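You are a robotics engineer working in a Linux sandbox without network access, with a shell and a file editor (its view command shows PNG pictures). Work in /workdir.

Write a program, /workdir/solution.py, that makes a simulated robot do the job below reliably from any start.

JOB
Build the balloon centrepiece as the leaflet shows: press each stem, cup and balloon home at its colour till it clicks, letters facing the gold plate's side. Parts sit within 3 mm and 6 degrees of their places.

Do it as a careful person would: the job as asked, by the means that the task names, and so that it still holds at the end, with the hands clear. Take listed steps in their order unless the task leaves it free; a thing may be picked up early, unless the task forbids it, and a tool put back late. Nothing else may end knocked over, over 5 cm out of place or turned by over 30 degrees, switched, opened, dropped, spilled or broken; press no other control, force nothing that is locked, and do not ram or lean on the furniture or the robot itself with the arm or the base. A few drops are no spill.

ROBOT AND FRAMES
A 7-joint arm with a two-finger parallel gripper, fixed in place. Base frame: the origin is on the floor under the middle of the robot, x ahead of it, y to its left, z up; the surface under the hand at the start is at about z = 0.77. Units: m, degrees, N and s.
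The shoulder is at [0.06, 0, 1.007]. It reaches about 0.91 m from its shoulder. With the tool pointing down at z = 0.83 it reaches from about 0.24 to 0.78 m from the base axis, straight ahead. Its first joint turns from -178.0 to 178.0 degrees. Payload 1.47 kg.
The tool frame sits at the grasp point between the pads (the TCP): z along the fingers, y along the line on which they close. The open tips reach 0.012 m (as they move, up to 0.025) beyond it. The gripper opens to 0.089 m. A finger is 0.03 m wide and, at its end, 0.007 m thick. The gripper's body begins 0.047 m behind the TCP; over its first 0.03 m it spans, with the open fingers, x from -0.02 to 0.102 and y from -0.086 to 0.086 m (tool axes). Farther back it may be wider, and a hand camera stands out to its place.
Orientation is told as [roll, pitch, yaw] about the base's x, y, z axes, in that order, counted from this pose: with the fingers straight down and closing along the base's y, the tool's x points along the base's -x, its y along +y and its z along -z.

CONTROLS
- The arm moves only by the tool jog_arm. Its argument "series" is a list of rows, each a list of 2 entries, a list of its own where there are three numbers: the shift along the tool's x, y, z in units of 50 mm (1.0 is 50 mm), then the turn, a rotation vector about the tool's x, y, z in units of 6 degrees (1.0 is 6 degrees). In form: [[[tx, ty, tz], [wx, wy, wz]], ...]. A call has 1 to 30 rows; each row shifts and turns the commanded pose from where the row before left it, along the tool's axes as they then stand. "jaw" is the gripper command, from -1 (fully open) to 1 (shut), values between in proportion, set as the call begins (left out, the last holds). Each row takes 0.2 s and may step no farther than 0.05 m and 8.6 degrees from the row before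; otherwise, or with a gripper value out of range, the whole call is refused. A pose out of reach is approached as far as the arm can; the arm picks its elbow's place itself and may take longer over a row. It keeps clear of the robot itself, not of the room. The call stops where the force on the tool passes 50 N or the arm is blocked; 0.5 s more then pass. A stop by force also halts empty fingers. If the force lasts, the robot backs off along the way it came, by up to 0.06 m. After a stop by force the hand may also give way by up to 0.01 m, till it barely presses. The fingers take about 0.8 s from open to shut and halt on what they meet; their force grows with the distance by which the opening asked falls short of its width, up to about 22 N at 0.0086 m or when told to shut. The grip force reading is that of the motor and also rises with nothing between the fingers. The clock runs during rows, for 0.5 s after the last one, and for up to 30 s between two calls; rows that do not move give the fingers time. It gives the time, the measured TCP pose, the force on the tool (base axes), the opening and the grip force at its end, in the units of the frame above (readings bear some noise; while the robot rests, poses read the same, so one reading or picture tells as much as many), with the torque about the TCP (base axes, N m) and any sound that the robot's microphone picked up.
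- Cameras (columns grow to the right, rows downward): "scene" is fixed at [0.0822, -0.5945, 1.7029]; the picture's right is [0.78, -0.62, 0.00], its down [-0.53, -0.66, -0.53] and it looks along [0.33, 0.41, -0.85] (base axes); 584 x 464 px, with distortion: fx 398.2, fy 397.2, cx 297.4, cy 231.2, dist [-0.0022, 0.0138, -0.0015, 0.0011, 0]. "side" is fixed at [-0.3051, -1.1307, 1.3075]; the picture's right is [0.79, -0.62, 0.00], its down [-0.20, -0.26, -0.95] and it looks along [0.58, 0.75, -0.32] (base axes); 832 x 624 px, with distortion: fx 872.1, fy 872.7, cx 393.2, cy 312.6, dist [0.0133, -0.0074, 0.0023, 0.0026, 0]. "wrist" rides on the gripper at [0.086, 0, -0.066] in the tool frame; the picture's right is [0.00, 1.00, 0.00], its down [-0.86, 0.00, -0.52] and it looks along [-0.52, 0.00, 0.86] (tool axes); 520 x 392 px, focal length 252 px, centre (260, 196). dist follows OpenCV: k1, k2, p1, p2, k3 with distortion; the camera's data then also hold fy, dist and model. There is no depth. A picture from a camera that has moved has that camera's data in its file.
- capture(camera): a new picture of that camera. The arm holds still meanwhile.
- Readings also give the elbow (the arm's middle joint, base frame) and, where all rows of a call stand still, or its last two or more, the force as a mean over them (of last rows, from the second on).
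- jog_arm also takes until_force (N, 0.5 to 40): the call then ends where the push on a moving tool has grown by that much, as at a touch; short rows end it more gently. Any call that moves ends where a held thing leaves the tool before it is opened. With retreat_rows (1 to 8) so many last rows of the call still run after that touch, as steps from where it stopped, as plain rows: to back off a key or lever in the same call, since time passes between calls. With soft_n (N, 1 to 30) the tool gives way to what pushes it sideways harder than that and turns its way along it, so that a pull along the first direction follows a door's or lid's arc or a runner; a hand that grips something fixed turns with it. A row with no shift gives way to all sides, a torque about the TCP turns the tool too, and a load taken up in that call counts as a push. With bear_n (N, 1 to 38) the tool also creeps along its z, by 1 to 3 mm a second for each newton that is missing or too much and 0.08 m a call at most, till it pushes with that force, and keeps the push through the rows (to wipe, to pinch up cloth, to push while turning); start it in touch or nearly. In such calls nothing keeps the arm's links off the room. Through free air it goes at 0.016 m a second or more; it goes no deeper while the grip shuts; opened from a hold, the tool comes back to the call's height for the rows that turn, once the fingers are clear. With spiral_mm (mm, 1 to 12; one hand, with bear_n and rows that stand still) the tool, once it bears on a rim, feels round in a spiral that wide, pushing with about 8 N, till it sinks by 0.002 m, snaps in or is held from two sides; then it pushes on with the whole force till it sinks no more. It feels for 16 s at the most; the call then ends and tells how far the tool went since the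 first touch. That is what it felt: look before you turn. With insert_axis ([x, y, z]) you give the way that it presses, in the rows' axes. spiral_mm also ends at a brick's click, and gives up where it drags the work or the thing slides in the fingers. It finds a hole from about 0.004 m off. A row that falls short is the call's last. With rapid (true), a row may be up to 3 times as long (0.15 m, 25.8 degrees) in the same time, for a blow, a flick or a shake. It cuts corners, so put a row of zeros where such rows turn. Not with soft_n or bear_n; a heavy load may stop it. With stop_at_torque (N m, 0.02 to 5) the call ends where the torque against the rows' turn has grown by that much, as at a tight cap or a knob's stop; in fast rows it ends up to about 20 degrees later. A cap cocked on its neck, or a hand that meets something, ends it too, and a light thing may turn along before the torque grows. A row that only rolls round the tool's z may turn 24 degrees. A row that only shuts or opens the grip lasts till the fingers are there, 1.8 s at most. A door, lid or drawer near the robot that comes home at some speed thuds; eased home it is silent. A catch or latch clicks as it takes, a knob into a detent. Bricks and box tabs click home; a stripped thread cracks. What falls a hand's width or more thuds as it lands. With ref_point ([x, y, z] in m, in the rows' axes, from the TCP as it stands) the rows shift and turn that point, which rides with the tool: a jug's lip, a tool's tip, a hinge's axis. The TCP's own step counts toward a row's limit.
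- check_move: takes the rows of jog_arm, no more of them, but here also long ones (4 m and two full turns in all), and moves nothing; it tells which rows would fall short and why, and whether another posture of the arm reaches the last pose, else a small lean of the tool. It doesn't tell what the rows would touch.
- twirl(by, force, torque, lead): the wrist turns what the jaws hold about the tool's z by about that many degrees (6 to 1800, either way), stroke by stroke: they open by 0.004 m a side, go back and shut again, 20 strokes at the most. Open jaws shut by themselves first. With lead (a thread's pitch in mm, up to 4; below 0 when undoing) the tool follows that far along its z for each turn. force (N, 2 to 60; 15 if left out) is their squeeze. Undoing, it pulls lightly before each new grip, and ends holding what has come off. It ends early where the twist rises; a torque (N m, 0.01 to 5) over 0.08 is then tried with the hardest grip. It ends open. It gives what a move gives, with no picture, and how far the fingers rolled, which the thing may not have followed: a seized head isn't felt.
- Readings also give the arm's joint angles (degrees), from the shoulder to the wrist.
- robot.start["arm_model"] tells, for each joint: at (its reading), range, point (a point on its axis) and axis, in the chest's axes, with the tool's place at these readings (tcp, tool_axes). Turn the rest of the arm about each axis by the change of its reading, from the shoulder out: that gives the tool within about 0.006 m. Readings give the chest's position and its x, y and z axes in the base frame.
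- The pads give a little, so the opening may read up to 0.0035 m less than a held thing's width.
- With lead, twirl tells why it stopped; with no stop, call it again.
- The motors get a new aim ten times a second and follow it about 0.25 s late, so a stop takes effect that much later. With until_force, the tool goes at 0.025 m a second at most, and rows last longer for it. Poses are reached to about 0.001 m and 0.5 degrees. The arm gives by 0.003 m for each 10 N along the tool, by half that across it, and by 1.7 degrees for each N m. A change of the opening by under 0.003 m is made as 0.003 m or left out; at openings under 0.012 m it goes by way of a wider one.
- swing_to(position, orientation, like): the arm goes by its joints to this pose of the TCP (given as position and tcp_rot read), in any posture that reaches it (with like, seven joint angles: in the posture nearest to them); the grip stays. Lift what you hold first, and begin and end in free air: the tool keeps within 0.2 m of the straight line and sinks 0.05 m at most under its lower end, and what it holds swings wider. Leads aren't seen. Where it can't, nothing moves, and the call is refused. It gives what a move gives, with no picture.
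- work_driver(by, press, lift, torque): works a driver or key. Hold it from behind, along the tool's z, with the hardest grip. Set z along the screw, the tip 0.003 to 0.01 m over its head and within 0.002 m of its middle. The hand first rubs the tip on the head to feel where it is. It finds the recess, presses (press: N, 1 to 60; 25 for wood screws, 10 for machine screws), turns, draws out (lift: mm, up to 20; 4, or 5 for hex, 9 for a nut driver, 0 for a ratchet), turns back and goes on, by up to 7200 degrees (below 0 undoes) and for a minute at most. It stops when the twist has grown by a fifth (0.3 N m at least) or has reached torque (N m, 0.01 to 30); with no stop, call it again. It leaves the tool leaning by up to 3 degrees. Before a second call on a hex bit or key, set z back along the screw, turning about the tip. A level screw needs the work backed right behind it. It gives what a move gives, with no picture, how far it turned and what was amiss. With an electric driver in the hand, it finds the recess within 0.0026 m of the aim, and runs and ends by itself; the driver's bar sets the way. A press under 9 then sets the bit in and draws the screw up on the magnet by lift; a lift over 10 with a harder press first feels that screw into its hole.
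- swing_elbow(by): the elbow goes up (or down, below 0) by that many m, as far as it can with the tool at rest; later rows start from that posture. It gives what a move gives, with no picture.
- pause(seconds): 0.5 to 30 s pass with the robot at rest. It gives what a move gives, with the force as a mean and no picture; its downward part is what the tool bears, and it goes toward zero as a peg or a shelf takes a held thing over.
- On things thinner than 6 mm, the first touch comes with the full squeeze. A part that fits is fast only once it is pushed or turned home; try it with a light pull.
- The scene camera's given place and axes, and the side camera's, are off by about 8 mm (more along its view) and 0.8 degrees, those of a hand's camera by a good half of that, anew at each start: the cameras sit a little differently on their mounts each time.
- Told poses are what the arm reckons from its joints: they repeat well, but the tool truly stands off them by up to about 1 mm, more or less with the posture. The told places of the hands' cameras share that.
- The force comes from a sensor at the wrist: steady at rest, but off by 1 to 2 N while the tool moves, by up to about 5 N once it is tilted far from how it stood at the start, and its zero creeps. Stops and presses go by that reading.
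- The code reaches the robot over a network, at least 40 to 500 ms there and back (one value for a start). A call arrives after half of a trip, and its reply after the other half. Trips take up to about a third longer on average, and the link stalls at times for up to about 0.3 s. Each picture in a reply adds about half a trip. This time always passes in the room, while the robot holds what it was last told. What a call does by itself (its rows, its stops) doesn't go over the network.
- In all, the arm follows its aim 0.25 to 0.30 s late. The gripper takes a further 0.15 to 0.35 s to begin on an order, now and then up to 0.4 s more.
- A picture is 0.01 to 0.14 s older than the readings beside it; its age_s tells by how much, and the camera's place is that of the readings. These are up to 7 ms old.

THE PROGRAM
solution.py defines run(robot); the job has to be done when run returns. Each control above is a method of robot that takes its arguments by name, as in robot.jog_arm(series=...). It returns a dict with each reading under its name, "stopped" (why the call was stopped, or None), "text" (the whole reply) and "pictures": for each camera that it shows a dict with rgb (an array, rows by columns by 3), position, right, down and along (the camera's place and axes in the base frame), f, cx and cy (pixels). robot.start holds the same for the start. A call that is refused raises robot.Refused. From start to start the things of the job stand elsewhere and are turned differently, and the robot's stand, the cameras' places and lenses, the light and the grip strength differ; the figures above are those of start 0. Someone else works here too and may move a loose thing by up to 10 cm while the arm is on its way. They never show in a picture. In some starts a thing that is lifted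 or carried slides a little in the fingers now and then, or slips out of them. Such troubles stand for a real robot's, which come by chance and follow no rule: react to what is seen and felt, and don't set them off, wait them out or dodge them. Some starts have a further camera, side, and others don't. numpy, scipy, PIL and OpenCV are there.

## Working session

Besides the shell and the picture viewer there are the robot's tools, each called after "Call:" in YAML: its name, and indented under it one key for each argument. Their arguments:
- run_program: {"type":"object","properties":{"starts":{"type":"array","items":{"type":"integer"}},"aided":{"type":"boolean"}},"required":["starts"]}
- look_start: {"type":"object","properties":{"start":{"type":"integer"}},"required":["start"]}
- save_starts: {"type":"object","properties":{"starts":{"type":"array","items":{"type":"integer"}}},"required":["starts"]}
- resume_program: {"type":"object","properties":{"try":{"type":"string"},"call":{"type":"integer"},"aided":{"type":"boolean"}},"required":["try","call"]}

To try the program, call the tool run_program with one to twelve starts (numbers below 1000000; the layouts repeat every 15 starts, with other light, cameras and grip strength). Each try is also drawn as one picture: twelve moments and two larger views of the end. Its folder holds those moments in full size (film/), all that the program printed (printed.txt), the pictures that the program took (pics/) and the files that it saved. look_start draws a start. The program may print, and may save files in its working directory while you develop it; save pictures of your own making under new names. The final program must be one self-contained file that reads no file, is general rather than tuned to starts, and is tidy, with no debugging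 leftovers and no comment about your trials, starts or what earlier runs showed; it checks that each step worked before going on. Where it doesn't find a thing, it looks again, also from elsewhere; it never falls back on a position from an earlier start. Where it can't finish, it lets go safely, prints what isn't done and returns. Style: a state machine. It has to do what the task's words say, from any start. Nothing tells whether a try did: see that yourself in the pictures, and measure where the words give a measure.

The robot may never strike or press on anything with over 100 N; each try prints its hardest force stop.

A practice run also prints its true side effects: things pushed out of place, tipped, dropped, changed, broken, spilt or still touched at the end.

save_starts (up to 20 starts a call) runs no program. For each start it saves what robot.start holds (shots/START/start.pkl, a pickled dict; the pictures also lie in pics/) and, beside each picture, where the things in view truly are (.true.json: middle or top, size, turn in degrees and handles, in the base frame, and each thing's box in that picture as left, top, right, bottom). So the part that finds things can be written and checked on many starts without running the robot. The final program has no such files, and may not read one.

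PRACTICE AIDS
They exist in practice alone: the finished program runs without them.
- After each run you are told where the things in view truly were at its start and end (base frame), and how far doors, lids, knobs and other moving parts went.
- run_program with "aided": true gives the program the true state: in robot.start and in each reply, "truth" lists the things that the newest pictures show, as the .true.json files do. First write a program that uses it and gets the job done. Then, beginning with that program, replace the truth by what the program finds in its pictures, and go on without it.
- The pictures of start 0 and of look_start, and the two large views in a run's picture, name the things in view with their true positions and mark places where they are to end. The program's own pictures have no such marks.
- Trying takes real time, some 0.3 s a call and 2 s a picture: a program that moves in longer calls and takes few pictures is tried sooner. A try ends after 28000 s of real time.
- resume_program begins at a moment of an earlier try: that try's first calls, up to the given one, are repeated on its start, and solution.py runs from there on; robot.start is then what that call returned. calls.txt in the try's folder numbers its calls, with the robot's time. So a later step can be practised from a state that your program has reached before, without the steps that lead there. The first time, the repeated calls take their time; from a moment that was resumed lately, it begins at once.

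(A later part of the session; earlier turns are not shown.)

View /workdir/tmp/a.png

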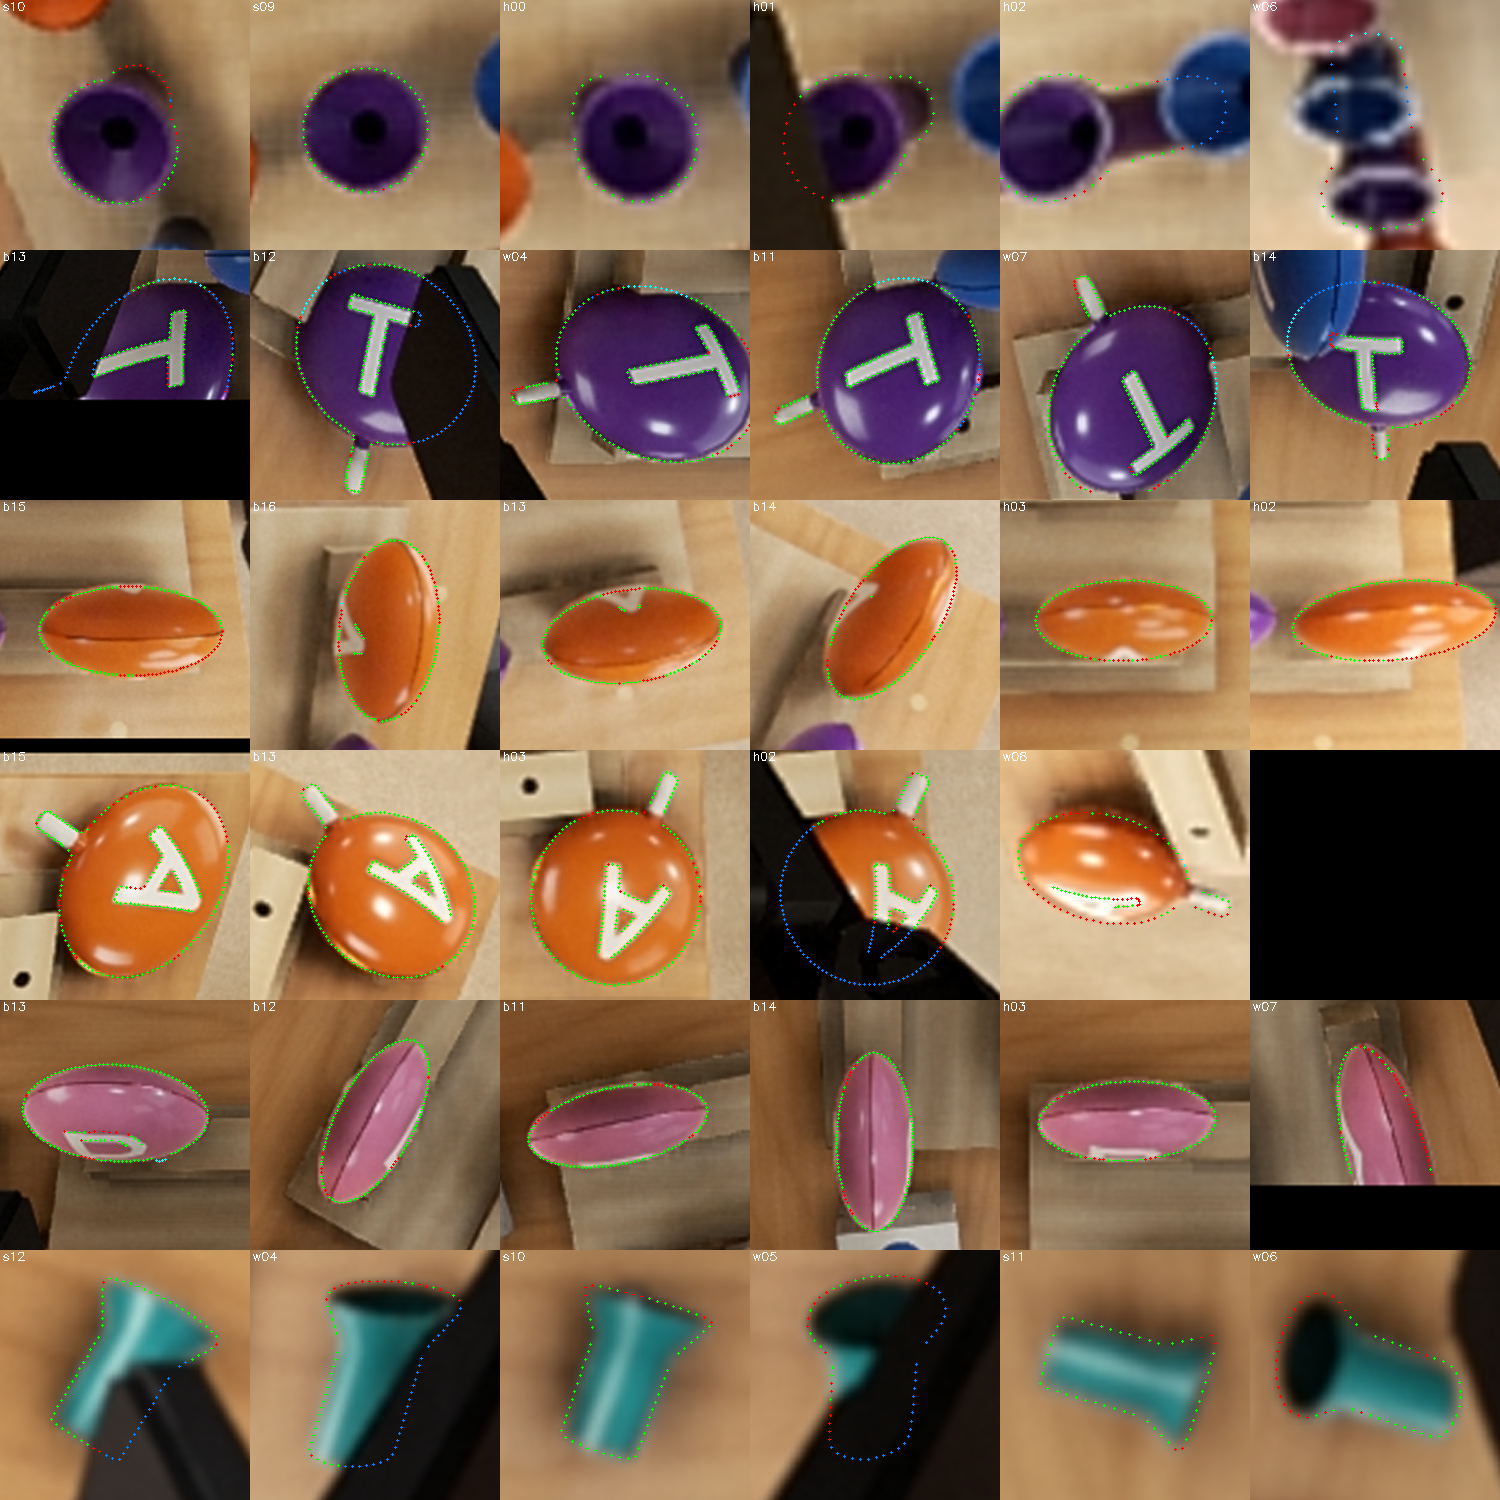

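```bash
cd /workdir && ls && wc -l src/* && cat build.sh && cat src/10_base.py src/20_parts.py src/22_part.py
```

```text
__pycache__
build.sh
cal0.py
colstat.py
dev.py
dv.py
he0.npy
lib0.py
mont.py
ortho.py
pics
runs
shots
solution.py
src
start0
tmp
  101 src/10_base.py
   84 src/20_parts.py
   49 src/22_part.py
  222 src/30_vision.py
  185 src/35_room.py
  185 src/40_find.py
  826 total
#!/bin/sh
cd /workdir; cat src/[0-9]*.py > ${1:-dev.py}
"""Builds the balloon centrepiece: five stems, five cups and five balloons, each pressed home at its colour.

Everything is found with the wrist camera by fitting the parts' outlines to its pictures.  Grasps and
paths are chosen against a model of the arm and of the things on the table, and a state machine takes
each part through picking, seating, pressing and checking.  Lengths are in metres, angles in radians,
and poses are 4 x 4 matrices.
"""
import enum
import heapq
import itertools

import cv2
import numpy as np
from numpy.linalg import norm
from scipy import ndimage
from scipy.spatial.transform import Rotation

# ---------------------------------------------------------------------------------------------------
# Geometry
# ---------------------------------------------------------------------------------------------------

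MM, DEG = 0.001, np.pi / 180
EX, EY, UP = np.eye(3)


def unit(v):
    v = np.asarray(v, float)
    return v / np.maximum(norm(v, axis=-1, keepdims=True), 1e-12)


def pose(rotation=np.eye(3), place=(0, 0, 0)):
    rotation, place = np.asarray(rotation, float), np.asarray(place, float)
    T = np.zeros(np.broadcast_shapes(rotation.shape[:-2], place.shape[:-1]) + (4, 4))
    T[..., :3, :3], T[..., :3, 3], T[..., 3, 3] = rotation, place, 1
    return T


def shift(place):
    return pose(place=place)


def turn(axis, angle=1.0):
    vector = np.asarray(axis, float) * np.asarray(angle, float)[..., None]
    return pose(Rotation.from_rotvec(vector.reshape(-1, 3)).as_matrix().reshape(vector.shape + (3,)))


def aimed(z, y, place=(0, 0, 0)):
    """The pose whose z axis is z and whose y axis lies as near to y as it can."""
    z = unit(z)
    x = unit(np.cross(y, z))
    return pose(np.stack(np.broadcast_arrays(x, np.cross(z, x), z), -1), place)


def inverse(T):
    back = np.swapaxes(T[..., :3, :3], -1, -2)
    return pose(back, -(back @ T[..., :3, 3:])[..., 0])


def moved(T, points):
    return points @ np.swapaxes(T[..., :3, :3], -1, -2) + T[..., None, :3, 3]


def rotvec(T):
    return Rotation.from_matrix(T[..., :3, :3]).as_rotvec()


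def nudged(T, step):
    """T after a shift and a turn (six numbers) in its own axes."""
    return T @ shift(step[:3]) @ turn(step[3:])


def offset(T, other):
    """The step that nudges T to the other pose."""
    between = inverse(T) @ other
    return np.r_[between[:3, 3], rotvec(between)]


def angle_between(a, b):
    return np.arccos(np.clip(np.sum(unit(a) * unit(b), -1), -1, 1))


def circle(count):
    angles = np.arange(count) * 2 * np.pi / count
    return np.c_[np.cos(angles), np.sin(angles), np.zeros(count)]


def directions(count):
    """Unit vectors spread evenly over the sphere."""
    z = 1 - (2 * np.arange(count) + 1) / count
    angles = np.arange(count) * np.pi * (3 - np.sqrt(5))
    return np.c_[np.sqrt(1 - z * z) * np.cos(angles), np.sqrt(1 - z * z) * np.sin(angles), z]


def grid(*axes):
    return np.stack(np.meshgrid(*axes, indexing="ij"), -1).reshape(-1, len(axes))


def spread(place, angle):
    """The covariance of a pose with these standard deviations."""
    return np.diag(np.r_[np.ones(3) * place, np.ones(3) * angle] ** 2)


# ---------------------------------------------------------------------------------------------------
# The kit.  A part's z axis runs from its foot to its top, and its origin is the middle of a stem, of a
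# cup's rim or of a balloon's body.  A balloon is thin along its y axis.  The weight's origin is the
# middle of its top, and its x axis runs from the pink hole to the blue one.
# ---------------------------------------------------------------------------------------------------

PINK, ORANGE, TEAL, PURPLE, BLUE, WHITE, DARK, OTHER = range(8)
COLOURS = ("pink", "orange", "teal", "purple", "blue")
WEIGHT_SIZE = np.array([0.36, 0.072, 0.034])
HOLE_PITCH, DISC_RADIUS = 0.078, 0.0137
STEM_LENGTHS = (0.055, 0.100, 0.145, 0.100, 0.055)
LENS = np.array([0.0421, 0.018, 0.0421])
STROKE = 6.6 * MM
BOWL = [(-15, -20), (-15, 19.5), (1, 19.5), (9, 17), (12, 9), (9, 1.2), (1, -1.5), (-15, -1.5)]
LETTERS = ([BOWL],
           [[(-14.3, -19.7), (0, 20), (14.3, -19.7)], [(-9.8, -7.3), (9.8, -7.3)]],
           [BOWL, [(-2, -1.5), (14, -19.7)]],
           [[(-16, 19.5), (16, 19.5)], [(0, 19.5), (0, -20)]],
           [[(-14.3, 19.3), (0, -0.5), (14.3, 19.3)], [(0, -0.5), (0, -20)]])


def rings(*profile):
    """The corners of a convex turned piece, from (height, radius) pairs in millimetres."""
    return np.vstack([circle(32) * radius * 1.003 + UP * height for height, radius in profile]) * MM


def on_faces(flat):
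    """Points of a drawing as they lie on a balloon's two faces."""
    bulge = LENS[1] * np.sqrt(1 - np.sum(flat ** 2, 1) / LENS[0] ** 2) + 0.2 * MM
    front = np.c_[flat[:, 0], -bulge, flat[:, 1]]
    return np.vstack([front, front * [-1, -1, 1]])


def letter_edges(lines):
    """Points on the edges of a letter's strokes, a step along each edge, and a step out of the stroke."""
    strokes = [np.array(ends) * MM for line in lines for ends in zip(line, line[1:])]
    found = []
    for index, (a, b) in enumerate(strokes):
        left = unit(b - a)[::-1] * [-1, 1] * STROKE / 2
        corners = [a + left, b + left, b - left, a - left, a + left]
        for start, end in zip(corners, corners[1:]):
            count, along = int(norm(end - start) / (2.1 * MM)), unit(end - start)
            points = start + np.outer(np.arange(count) + 0.5, end - start) / count
            beyond = points + along[::-1] * [-1, 1] * 1.5 * MM
            keep = np.ones(count, bool)
            for c, d in strokes[:index] + strokes[index + 1:]:
                nearest = c + np.outer(np.clip((beyond - c) @ (d - c) / norm(d - c) ** 2, 0, 1), d - c)
                keep &= norm(beyond - nearest, axis=1) > STROKE / 2 + 0.8 * MM
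            found.append(np.c_[points, points + along * 0.3 * MM, beyond][keep])
    found = np.vstack(found)
    return on_faces(found[:, :2]), on_faces(found[:, 2:4]), on_faces(found[:, 4:])


class Shape:
    """Convex pieces with their colours; a balloon also has a lens of some colour, with a letter on it."""

    def __init__(self, pieces, lens=None, letter=None):
        self.pieces, self.lens, self.letter = pieces, lens, letter


def stem_shape(colour):
    top = STEM_LENGTHS[colour] / 2 / MM
    return Shape([(rings((-top, 2.7), (1.5 - top, 3.6), (15 - top, 3.6)), colour),
                  (rings((15 - top, 7.4), (19.5 - top, 7.4)), colour),
                  (rings((19.5 - top, 5), (top - 1.5, 5), (top, 4)), colour)])


def cup_shape(colour):
    return Shape([(rings((-36.1, 8.65), (-11, 8.85)), colour),
                  (rings((-11, 8.85), (-1.1, 14.1), (0, 14.1)), colour)])


def balloon_shape(colour):
    return Shape([(rings((-66, 2.7), (-64.5, 3.7), (-46, 3.7)), WHITE),
                  (rings((-46, 3.9), (-41, 4.6)), colour)], colour, letter_edges(LETTERS[colour]))


def hole(colour):
    return EX * (colour - 2) * HOLE_PITCH


DISCS = Shape([(rings((0, DISC_RADIUS / MM)) + hole(colour), colour) for colour in range(5)])


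class Kind(enum.Enum):
    STEM, CUP, BALLOON = range(3)


class Part:
    """A stem, cup or balloon: its shape, its place on the weight, and where it is believed to be."""

    def __init__(self, kind, colour):
        self.kind, self.colour = kind, colour
        self.name = f"{COLOURS[colour]} {kind.name.lower()}"
        self.pose = self.covariance = None
        self.mounted = False
        length = STEM_LENGTHS[colour]
        stem_top = length - 0.015
        if kind is Kind.STEM:
            self.shape, self.foot, self.top = stem_shape(colour), -length / 2, length / 2
            self.depth, height = 0.015, stem_top - length / 2
            heights = np.linspace(self.foot + 0.004, self.top - 0.003, int(length / 0.005))
            radii = np.interp(heights - self.foot, [0.012, 0.016, 0.019, 0.023], [0.0037, 0.0075, 0.0075, 0.005])
            self.balls = np.c_[np.outer(heights, UP), radii]
        elif kind is Kind.CUP:
            self.shape, self.foot, self.top = cup_shape(colour), -0.036, 0.0
            self.depth, height = 0.012, stem_top + 0.024
            self.balls = np.vstack([np.c_[np.outer([-0.029, -0.023, -0.017, -0.011], UP), np.full(4, 0.009)],
                                    np.c_[circle(12) * 0.0105 - UP * 0.003, np.full(12, 0.0037)]])
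        else:
            self.shape, self.foot, self.top = balloon_shape(colour), -0.066, LENS[2]
            self.depth, height = 0.020, stem_top + 0.024 + 0.046
            rounds = [np.c_[circle(count)[:, [0, 2, 1]] * ring, np.full(count, radius)] for count, ring, radius in
                      ((1, 0, 0.018), (7, 0.014, 0.017), (14, 0.026, 0.0133), (24, 0.034, 0.0084))]
            self.balls = np.vstack(rounds + [np.c_[np.outer([-0.046, -0.054, -0.062], UP), np.full(3, 0.004)]])
        self.corners = np.vstack([corners for corners, _ in self.shape.pieces]
                                 + ([directions(120) * LENS] if kind is Kind.BALLOON else []))
        self.middle = UP * (self.foot / 2 if kind is Kind.CUP else 0)
        self.home = shift(hole(colour) + UP * height)

    def balls_at(self, T):
        """Balls (x, y, z, radius) that fill the part."""
        centres = moved(T, self.balls[:, :3])
        return np.concatenate([centres, np.broadcast_to(self.balls[:, 3:], centres.shape[:-1] + (1,))], -1)

    def distance(self, points, T):
        balls = self.balls_at(T)
        return np.min(norm(points[:, None] - balls[:, :3], axis=-1) - balls[:, 3], axis=1)

    def flipped(self, T):
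        return T @ shift(self.middle) @ turn(EX, np.pi) @ shift(-self.middle)
```

```bash
cd /workdir && cat src/30_vision.py
```

```text
# ---------------------------------------------------------------------------------------------------
# Pictures and outline fitting
# ---------------------------------------------------------------------------------------------------

class Camera:
    """What all wrist pictures share: how the camera truly sits on its mount, and its white balance."""

    def __init__(self):
        self.mount, self.gains = np.eye(4), np.ones(3, np.float32)
        self.room = None


class View:
    def __init__(self, picture, camera):
        self.camera, self.raw = camera, picture["rgb"]
        self.told = aimed(picture["along"], picture["down"], picture["position"])
        self.focal, self.centre = picture["f"], np.array([picture["cx"], picture["cy"]])
        self.size = self.raw.shape[1::-1]
        self.classify()

    def classify(self):
        """Gives each pixel its likeliest label, and a bit for each colour that it might show."""
        self.rgb = self.raw.astype(np.float32) / 255 * self.camera.gains
        hue, saturation, value = cv2.split(cv2.cvtColor(cv2.GaussianBlur(self.rgb, (0, 0), 0.6), cv2.COLOR_RGB2HSV))
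        chroma = saturation * value
        # Wood and orange differ by hue alone, at a hue that rises with brightness.
        self.warmth = (hue + 60) % 360 - 60 - (saturation - 0.7) * 8 - np.interp(
            value, [0.12, 0.25, 0.37, 0.52, 0.65, 0.75, 0.9], [8, 15, 20.5, 23, 24.8, 26, 27.2]).astype(np.float32)
        self.saturation = saturation

        def band(low, high, least):
            return ((hue - low) % 360 < high - low) & (saturation > least) & (chroma > 0.035)

        orange = (self.warmth < 0) | ((value > 0.78) & (saturation > 0.73) & (hue < 33))
        likely = {WHITE: (saturation < 0.2) & (value > 0.3),
                  DARK: (value <= 0.3) & (chroma < 0.075),
                  PINK: band(325, 366, 0.2) & (value > 0.25),
                  ORANGE: orange & (band(10, 40, 0.42) & (value > 0.3) | band(2, 40, 0.85) & (value > 0.15)),
                  TEAL: band(135, 196, 0.3), PURPLE: band(252, 312, 0.35), BLUE: band(200, 238, 0.35)}
        possible = {WHITE: (saturation < 0.3) & (value > 0.25), PINK: band(315, 376, 0.15) & (value > 0.15),
                    ORANGE: orange & band(0, 40, 0.3), TEAL: band(65, 198, 0.15), PURPLE: band(248, 355, 0.2),
                    BLUE: band(198, 275, 0.14)}
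        self.label, self.maybe = np.full(hue.shape, OTHER, np.uint8), np.zeros(hue.shape, np.uint8)
        for label, mask in likely.items():
            self.label[mask] = label
        for label, mask in possible.items():
            self.maybe[mask] |= 1 << label

    @property
    def pose(self):
        return self.told @ self.camera.mount

    def pixels(self, local):
        return local[..., :2] / np.maximum(local[..., 2:], 0.01) * self.focal + self.centre

    def project(self, points):
        return self.pixels(moved(inverse(self.pose), points))

    def inside(self, pixels, border=0):
        return np.all((pixels >= border) & (pixels <= np.array(self.size) - 1 - border), -1)

    def labels_at(self, pixels):
        at = np.clip(np.rint(pixels).astype(int), 0, np.array(self.size) - 1)
        return np.where(self.inside(pixels), self.label[at[..., 1], at[..., 0]], DARK)

    def level(self, picture, corner, step, shape, border=0):
        """A picture of this view laid onto a level grid (rows along x) that begins at the given corner."""
        T = inverse(self.pose)
        lens = np.array([[self.focal, 0, self.centre[0]], [0, self.focal, self.centre[1]], [0, 0, 1]])
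        warp = lens @ np.c_[T[:3, 1] * step, T[:3, 0] * step, moved(T, corner[None])[0]]
        flags = cv2.WARP_INVERSE_MAP | (cv2.INTER_NEAREST if picture.dtype == np.uint8 else cv2.INTER_LINEAR)
        laid = cv2.warpPerspective(picture, warp, (int(shape[1]), int(shape[0])), flags=flags, borderValue=border)
        depths = warp[2, 2] + np.add.outer(warp[2, 1] * np.arange(shape[0]), warp[2, 0] * np.arange(shape[1]))
        laid[depths < 0.03] = border
        return laid

    def on_level(self, pixels, height):
        """Where the rays through these pixels meet a level plane."""
        T = self.pose
        rays = np.c_[(pixels - self.centre) / self.focal, np.ones(len(pixels))] @ T[:3, :3].T
        return T[:3, 3] + rays * ((height - T[2, 3]) / rays[:, 2:])


def facing(points, eye):
    """How squarely the eye looks at these points of a balloon's faces (a cosine)."""
    return np.sum(unit(points / LENS ** 2) * unit(eye - points), -1)


def outline(shape, to_view, view):
    """Points of the shape on its visible outline, with their outward picture normals and colours."""
    pieces = list(shape.pieces)
    eye = inverse(to_view)[:3, 3]
    if shape.lens is not None:
        far = eye / LENS
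        rim = circle(64) @ aimed(far, [0.3, 0.5, 0.8])[:3, :3].T * np.sqrt(max(1 - 1 / (far @ far), 0))
        pieces.append(((rim + far / (far @ far)) * LENS, shape.lens))
    hulls = []
    for corners, colour in pieces:
        local = moved(to_view, corners)
        pixels = view.pixels(local)
        if local[:, 2].min() < 0.02 or not view.inside(pixels).any():
            continue
        order = cv2.convexHull(pixels.astype(np.float32), returnPoints=False)[:, 0]
        if len(order) < 3:
            continue
        after = np.roll(order, -1)
        sides = pixels[after] - pixels[order]
        lengths = np.maximum(norm(sides, axis=1), 1e-6)
        normals = sides[:, ::-1] * [1, -1] / lengths[:, None]
        ends = np.cumsum(lengths)
        step = max(1.5, ends[-1] / 110)
        along = np.arange(step / 2, ends[-1], step)
        side = np.searchsorted(ends, along)
        part = 1 - (ends[side] - along) / lengths[side]
        near, far = local[order[side], 2], local[after[side], 2]
        part = (part * near / (part * near + (1 - part) * far))[:, None]
        points = corners[order[side]] * (1 - part) + corners[after[side]] * part
        hulls.append((points, normals[side], colour, normals, np.sum(normals * pixels[order], 1)))
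    found = [(np.zeros((0, 3)), np.zeros((0, 2)), np.zeros(0, int))]
    for hull in hulls:
        points, normals, colour = hull[:3]
        pixels = view.pixels(moved(to_view, points))
        keep = view.inside(pixels, 3)
        for other in hulls:
            if other is not hull:
                keep &= np.max(pixels @ other[3].T - other[4], 1) > 0.7
        found.append((points[keep], normals[keep], np.full(keep.sum(), colour)))
    if shape.letter is not None:
        points, ahead, _ = shape.letter
        pixels = view.pixels(moved(to_view, points))
        normals = unit(view.pixels(moved(to_view, ahead)) - pixels)[:, ::-1] * [1, -1]
        keep = view.inside(pixels, 3) & (facing(points, eye) > 0.4)
        found.append((points[keep], normals[keep], np.full(keep.sum(), WHITE)))
    return [np.concatenate(column) for column in zip(*found)]


def find_edges(view, pixels, normals, colours, reach):
    """How far along each normal the colour ends (NaN where it does not), and where other things hide it."""
    steps = np.arange(-np.ceil(reach) - 2, np.ceil(reach) + 2.1, 0.5)
    line = (pixels[:, None] + steps[:, None] * normals[:, None]).astype(np.float32)
    rgb = cv2.remap(view.rgb, line, None, cv2.INTER_CUBIC, borderMode=cv2.BORDER_REPLICATE)
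    label = cv2.remap(view.label, line, None, cv2.INTER_NEAREST, borderValue=DARK)
    slope = norm(rgb[:, 2:] - rgb[:, :-2], axis=2)
    before, peak, after = slope[:, 2:-4], slope[:, 3:-3], slope[:, 4:-2]
    own = (cv2.remap(view.maybe, line, None, cv2.INTER_NEAREST) >> colours[:, None] & 1).astype(bool)
    ends = (own[:, :-8] | own[:, 1:-7] | own[:, 2:-6]) & (label[:, 8:] != colours[:, None]) & (label[:, 8:] != DARK)
    steps = steps[4:-4]
    merit = np.sqrt(peak) * ends * (peak >= before) * (peak >= after) / (1 + (steps / reach) ** 2 * 3)
    at = np.arange(len(pixels)), merit.argmax(1)
    fine = 0.25 * (after[at] - before[at]) / np.maximum(2 * peak[at] - before[at] - after[at], 1e-6)
    bleed = np.where(colours == WHITE, -0.1, 0.18)
    middle = label.shape[1] // 2
    inner, outer = label[:, middle - 4], label[:, middle + 4]
    covered = (inner < WHITE) & (inner != colours) & (colours != WHITE) & ~own[:, middle - 4]
    return np.where(merit[at] > 0.1, steps[at[1]] + fine + bleed, np.nan), covered | (outer == DARK)


def equations(shape, T, view, reach):
    """Normal equations for steps of the shape's pose and of the camera's mount, from one view.

    Also counts the outline points that are in the frame, in sight, and on a matching edge, and of
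    the last two kinds the white ones.
    """
    to_view = inverse(view.pose) @ T
    points, normals, colours = outline(shape, to_view, view)
    in_frame = len(points)
    if view.camera.room and in_frame:
        shown = ~view.camera.room.screens.hide(view.pose[:3, 3], moved(T, points))
        points, normals, colours = points[shown], normals[shown], colours[shown]
    if len(points) < 6:
        return np.zeros((12, 12)), np.zeros(12), np.array([in_frame, 0, 0, 0, 0])
    local = moved(to_view, points)
    reach = np.clip(reach * view.focal / np.median(local[:, 2]), 2, 40)
    gaps, hidden = find_edges(view, view.pixels(local), normals, colours, reach)
    weights = np.nan_to_num(np.maximum(1 - (gaps / (reach + 0.5)) ** 2, 0) ** 2 / (1 + (3 * gaps / reach) ** 2))
    gaps = np.nan_to_num(gaps, nan=99)
    matched = np.exp(-(gaps / 1.4) ** 2)
    pull = np.c_[normals, -np.sum(normals * local[:, :2], 1) / local[:, 2]] * view.focal / local[:, 2:]
    own = pull @ to_view[:3, :3]
    # The last three columns take up what all edges of one picture share: a bias and a small shift.
    rows = np.c_[own, np.cross(points, own), -pull, -np.cross(local, pull), np.ones(len(pull)), normals]
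    weighted = rows.T * weights / 0.7 ** 2
    H, g = weighted @ rows, weighted @ gaps
    shared = H[:12, 12:] @ np.linalg.inv(H[12:, 12:] + np.diag(1 / np.array([0.25, 0.3, 0.3]) ** 2))
    in_sight, white = (matched > 0.3) | ~hidden, colours == WHITE
    counts = np.array([in_frame, in_sight.sum(), matched.sum(), in_sight[white].sum(), matched[white].sum()])
    return H[:12, :12] - shared @ H[12:, :12], g[:12] - shared @ g[12:], counts


def fit(shape, guess, covariance, views, reach, rounds=(1, 1, 0.7, 0.5, 0.35, 0.25, 0.15, 0, 0)):
    """The pose that suits both the guess and the views: (pose, covariance, matched share of the outline)."""
    T, prior = guess, np.linalg.inv(covariance)
    for reach in reach * np.array(rounds):
        H, g, counts = (sum(column) for column in zip(*(equations(shape, T, view, reach) for view in views)))
        H = H[:6, :6] + prior
        T = nudged(T, np.linalg.solve(H, g[:6] + prior @ offset(T, guess)))
    share = counts[2] / max(counts[1], counts[0] * 0.45, 20)
    if shape.letter is not None and len(views) > 1:
        share = min(share, 0.2 + counts[4] / max(counts[3], 40))
    return T, np.linalg.inv(H), share


def calibrate(camera, bodies, views, reach):
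    """Fits the camera's mount together with the poses of bodies, given as (shape, guess, covariance)."""
    poses = [guess for _, guess, _ in bodies]
    mount_prior = np.linalg.inv(spread(10 * MM, 1 * DEG))
    for reach in reach * np.array([1, 1, 0.7, 0.5, 0.3, 0.15, 0, 0]):
        H_mount, g_mount, links = mount_prior.copy(), mount_prior @ offset(camera.mount, np.eye(4)), []
        for (shape, guess, covariance), T in zip(bodies, poses):
            H, g, _ = (sum(column) for column in zip(*(equations(shape, T, view, reach) for view in views)))
            prior = np.linalg.inv(covariance)
            link = np.linalg.solve(H[:6, :6] + prior, np.c_[H[:6, 6:], g[:6] + prior @ offset(T, guess)])
            H_mount += H[6:, 6:] - H[6:, :6] @ link[:, :6]
            g_mount += g[6:] - H[6:, :6] @ link[:, 6]
            links.append(link)
        step = np.linalg.solve(H_mount, g_mount)
        camera.mount = nudged(camera.mount, step)
        poses = [nudged(T, link[:, 6] - link[:, :6] @ step) for T, link in zip(poses, links)]
    camera.cov = np.linalg.inv(H_mount)
    return poses
```

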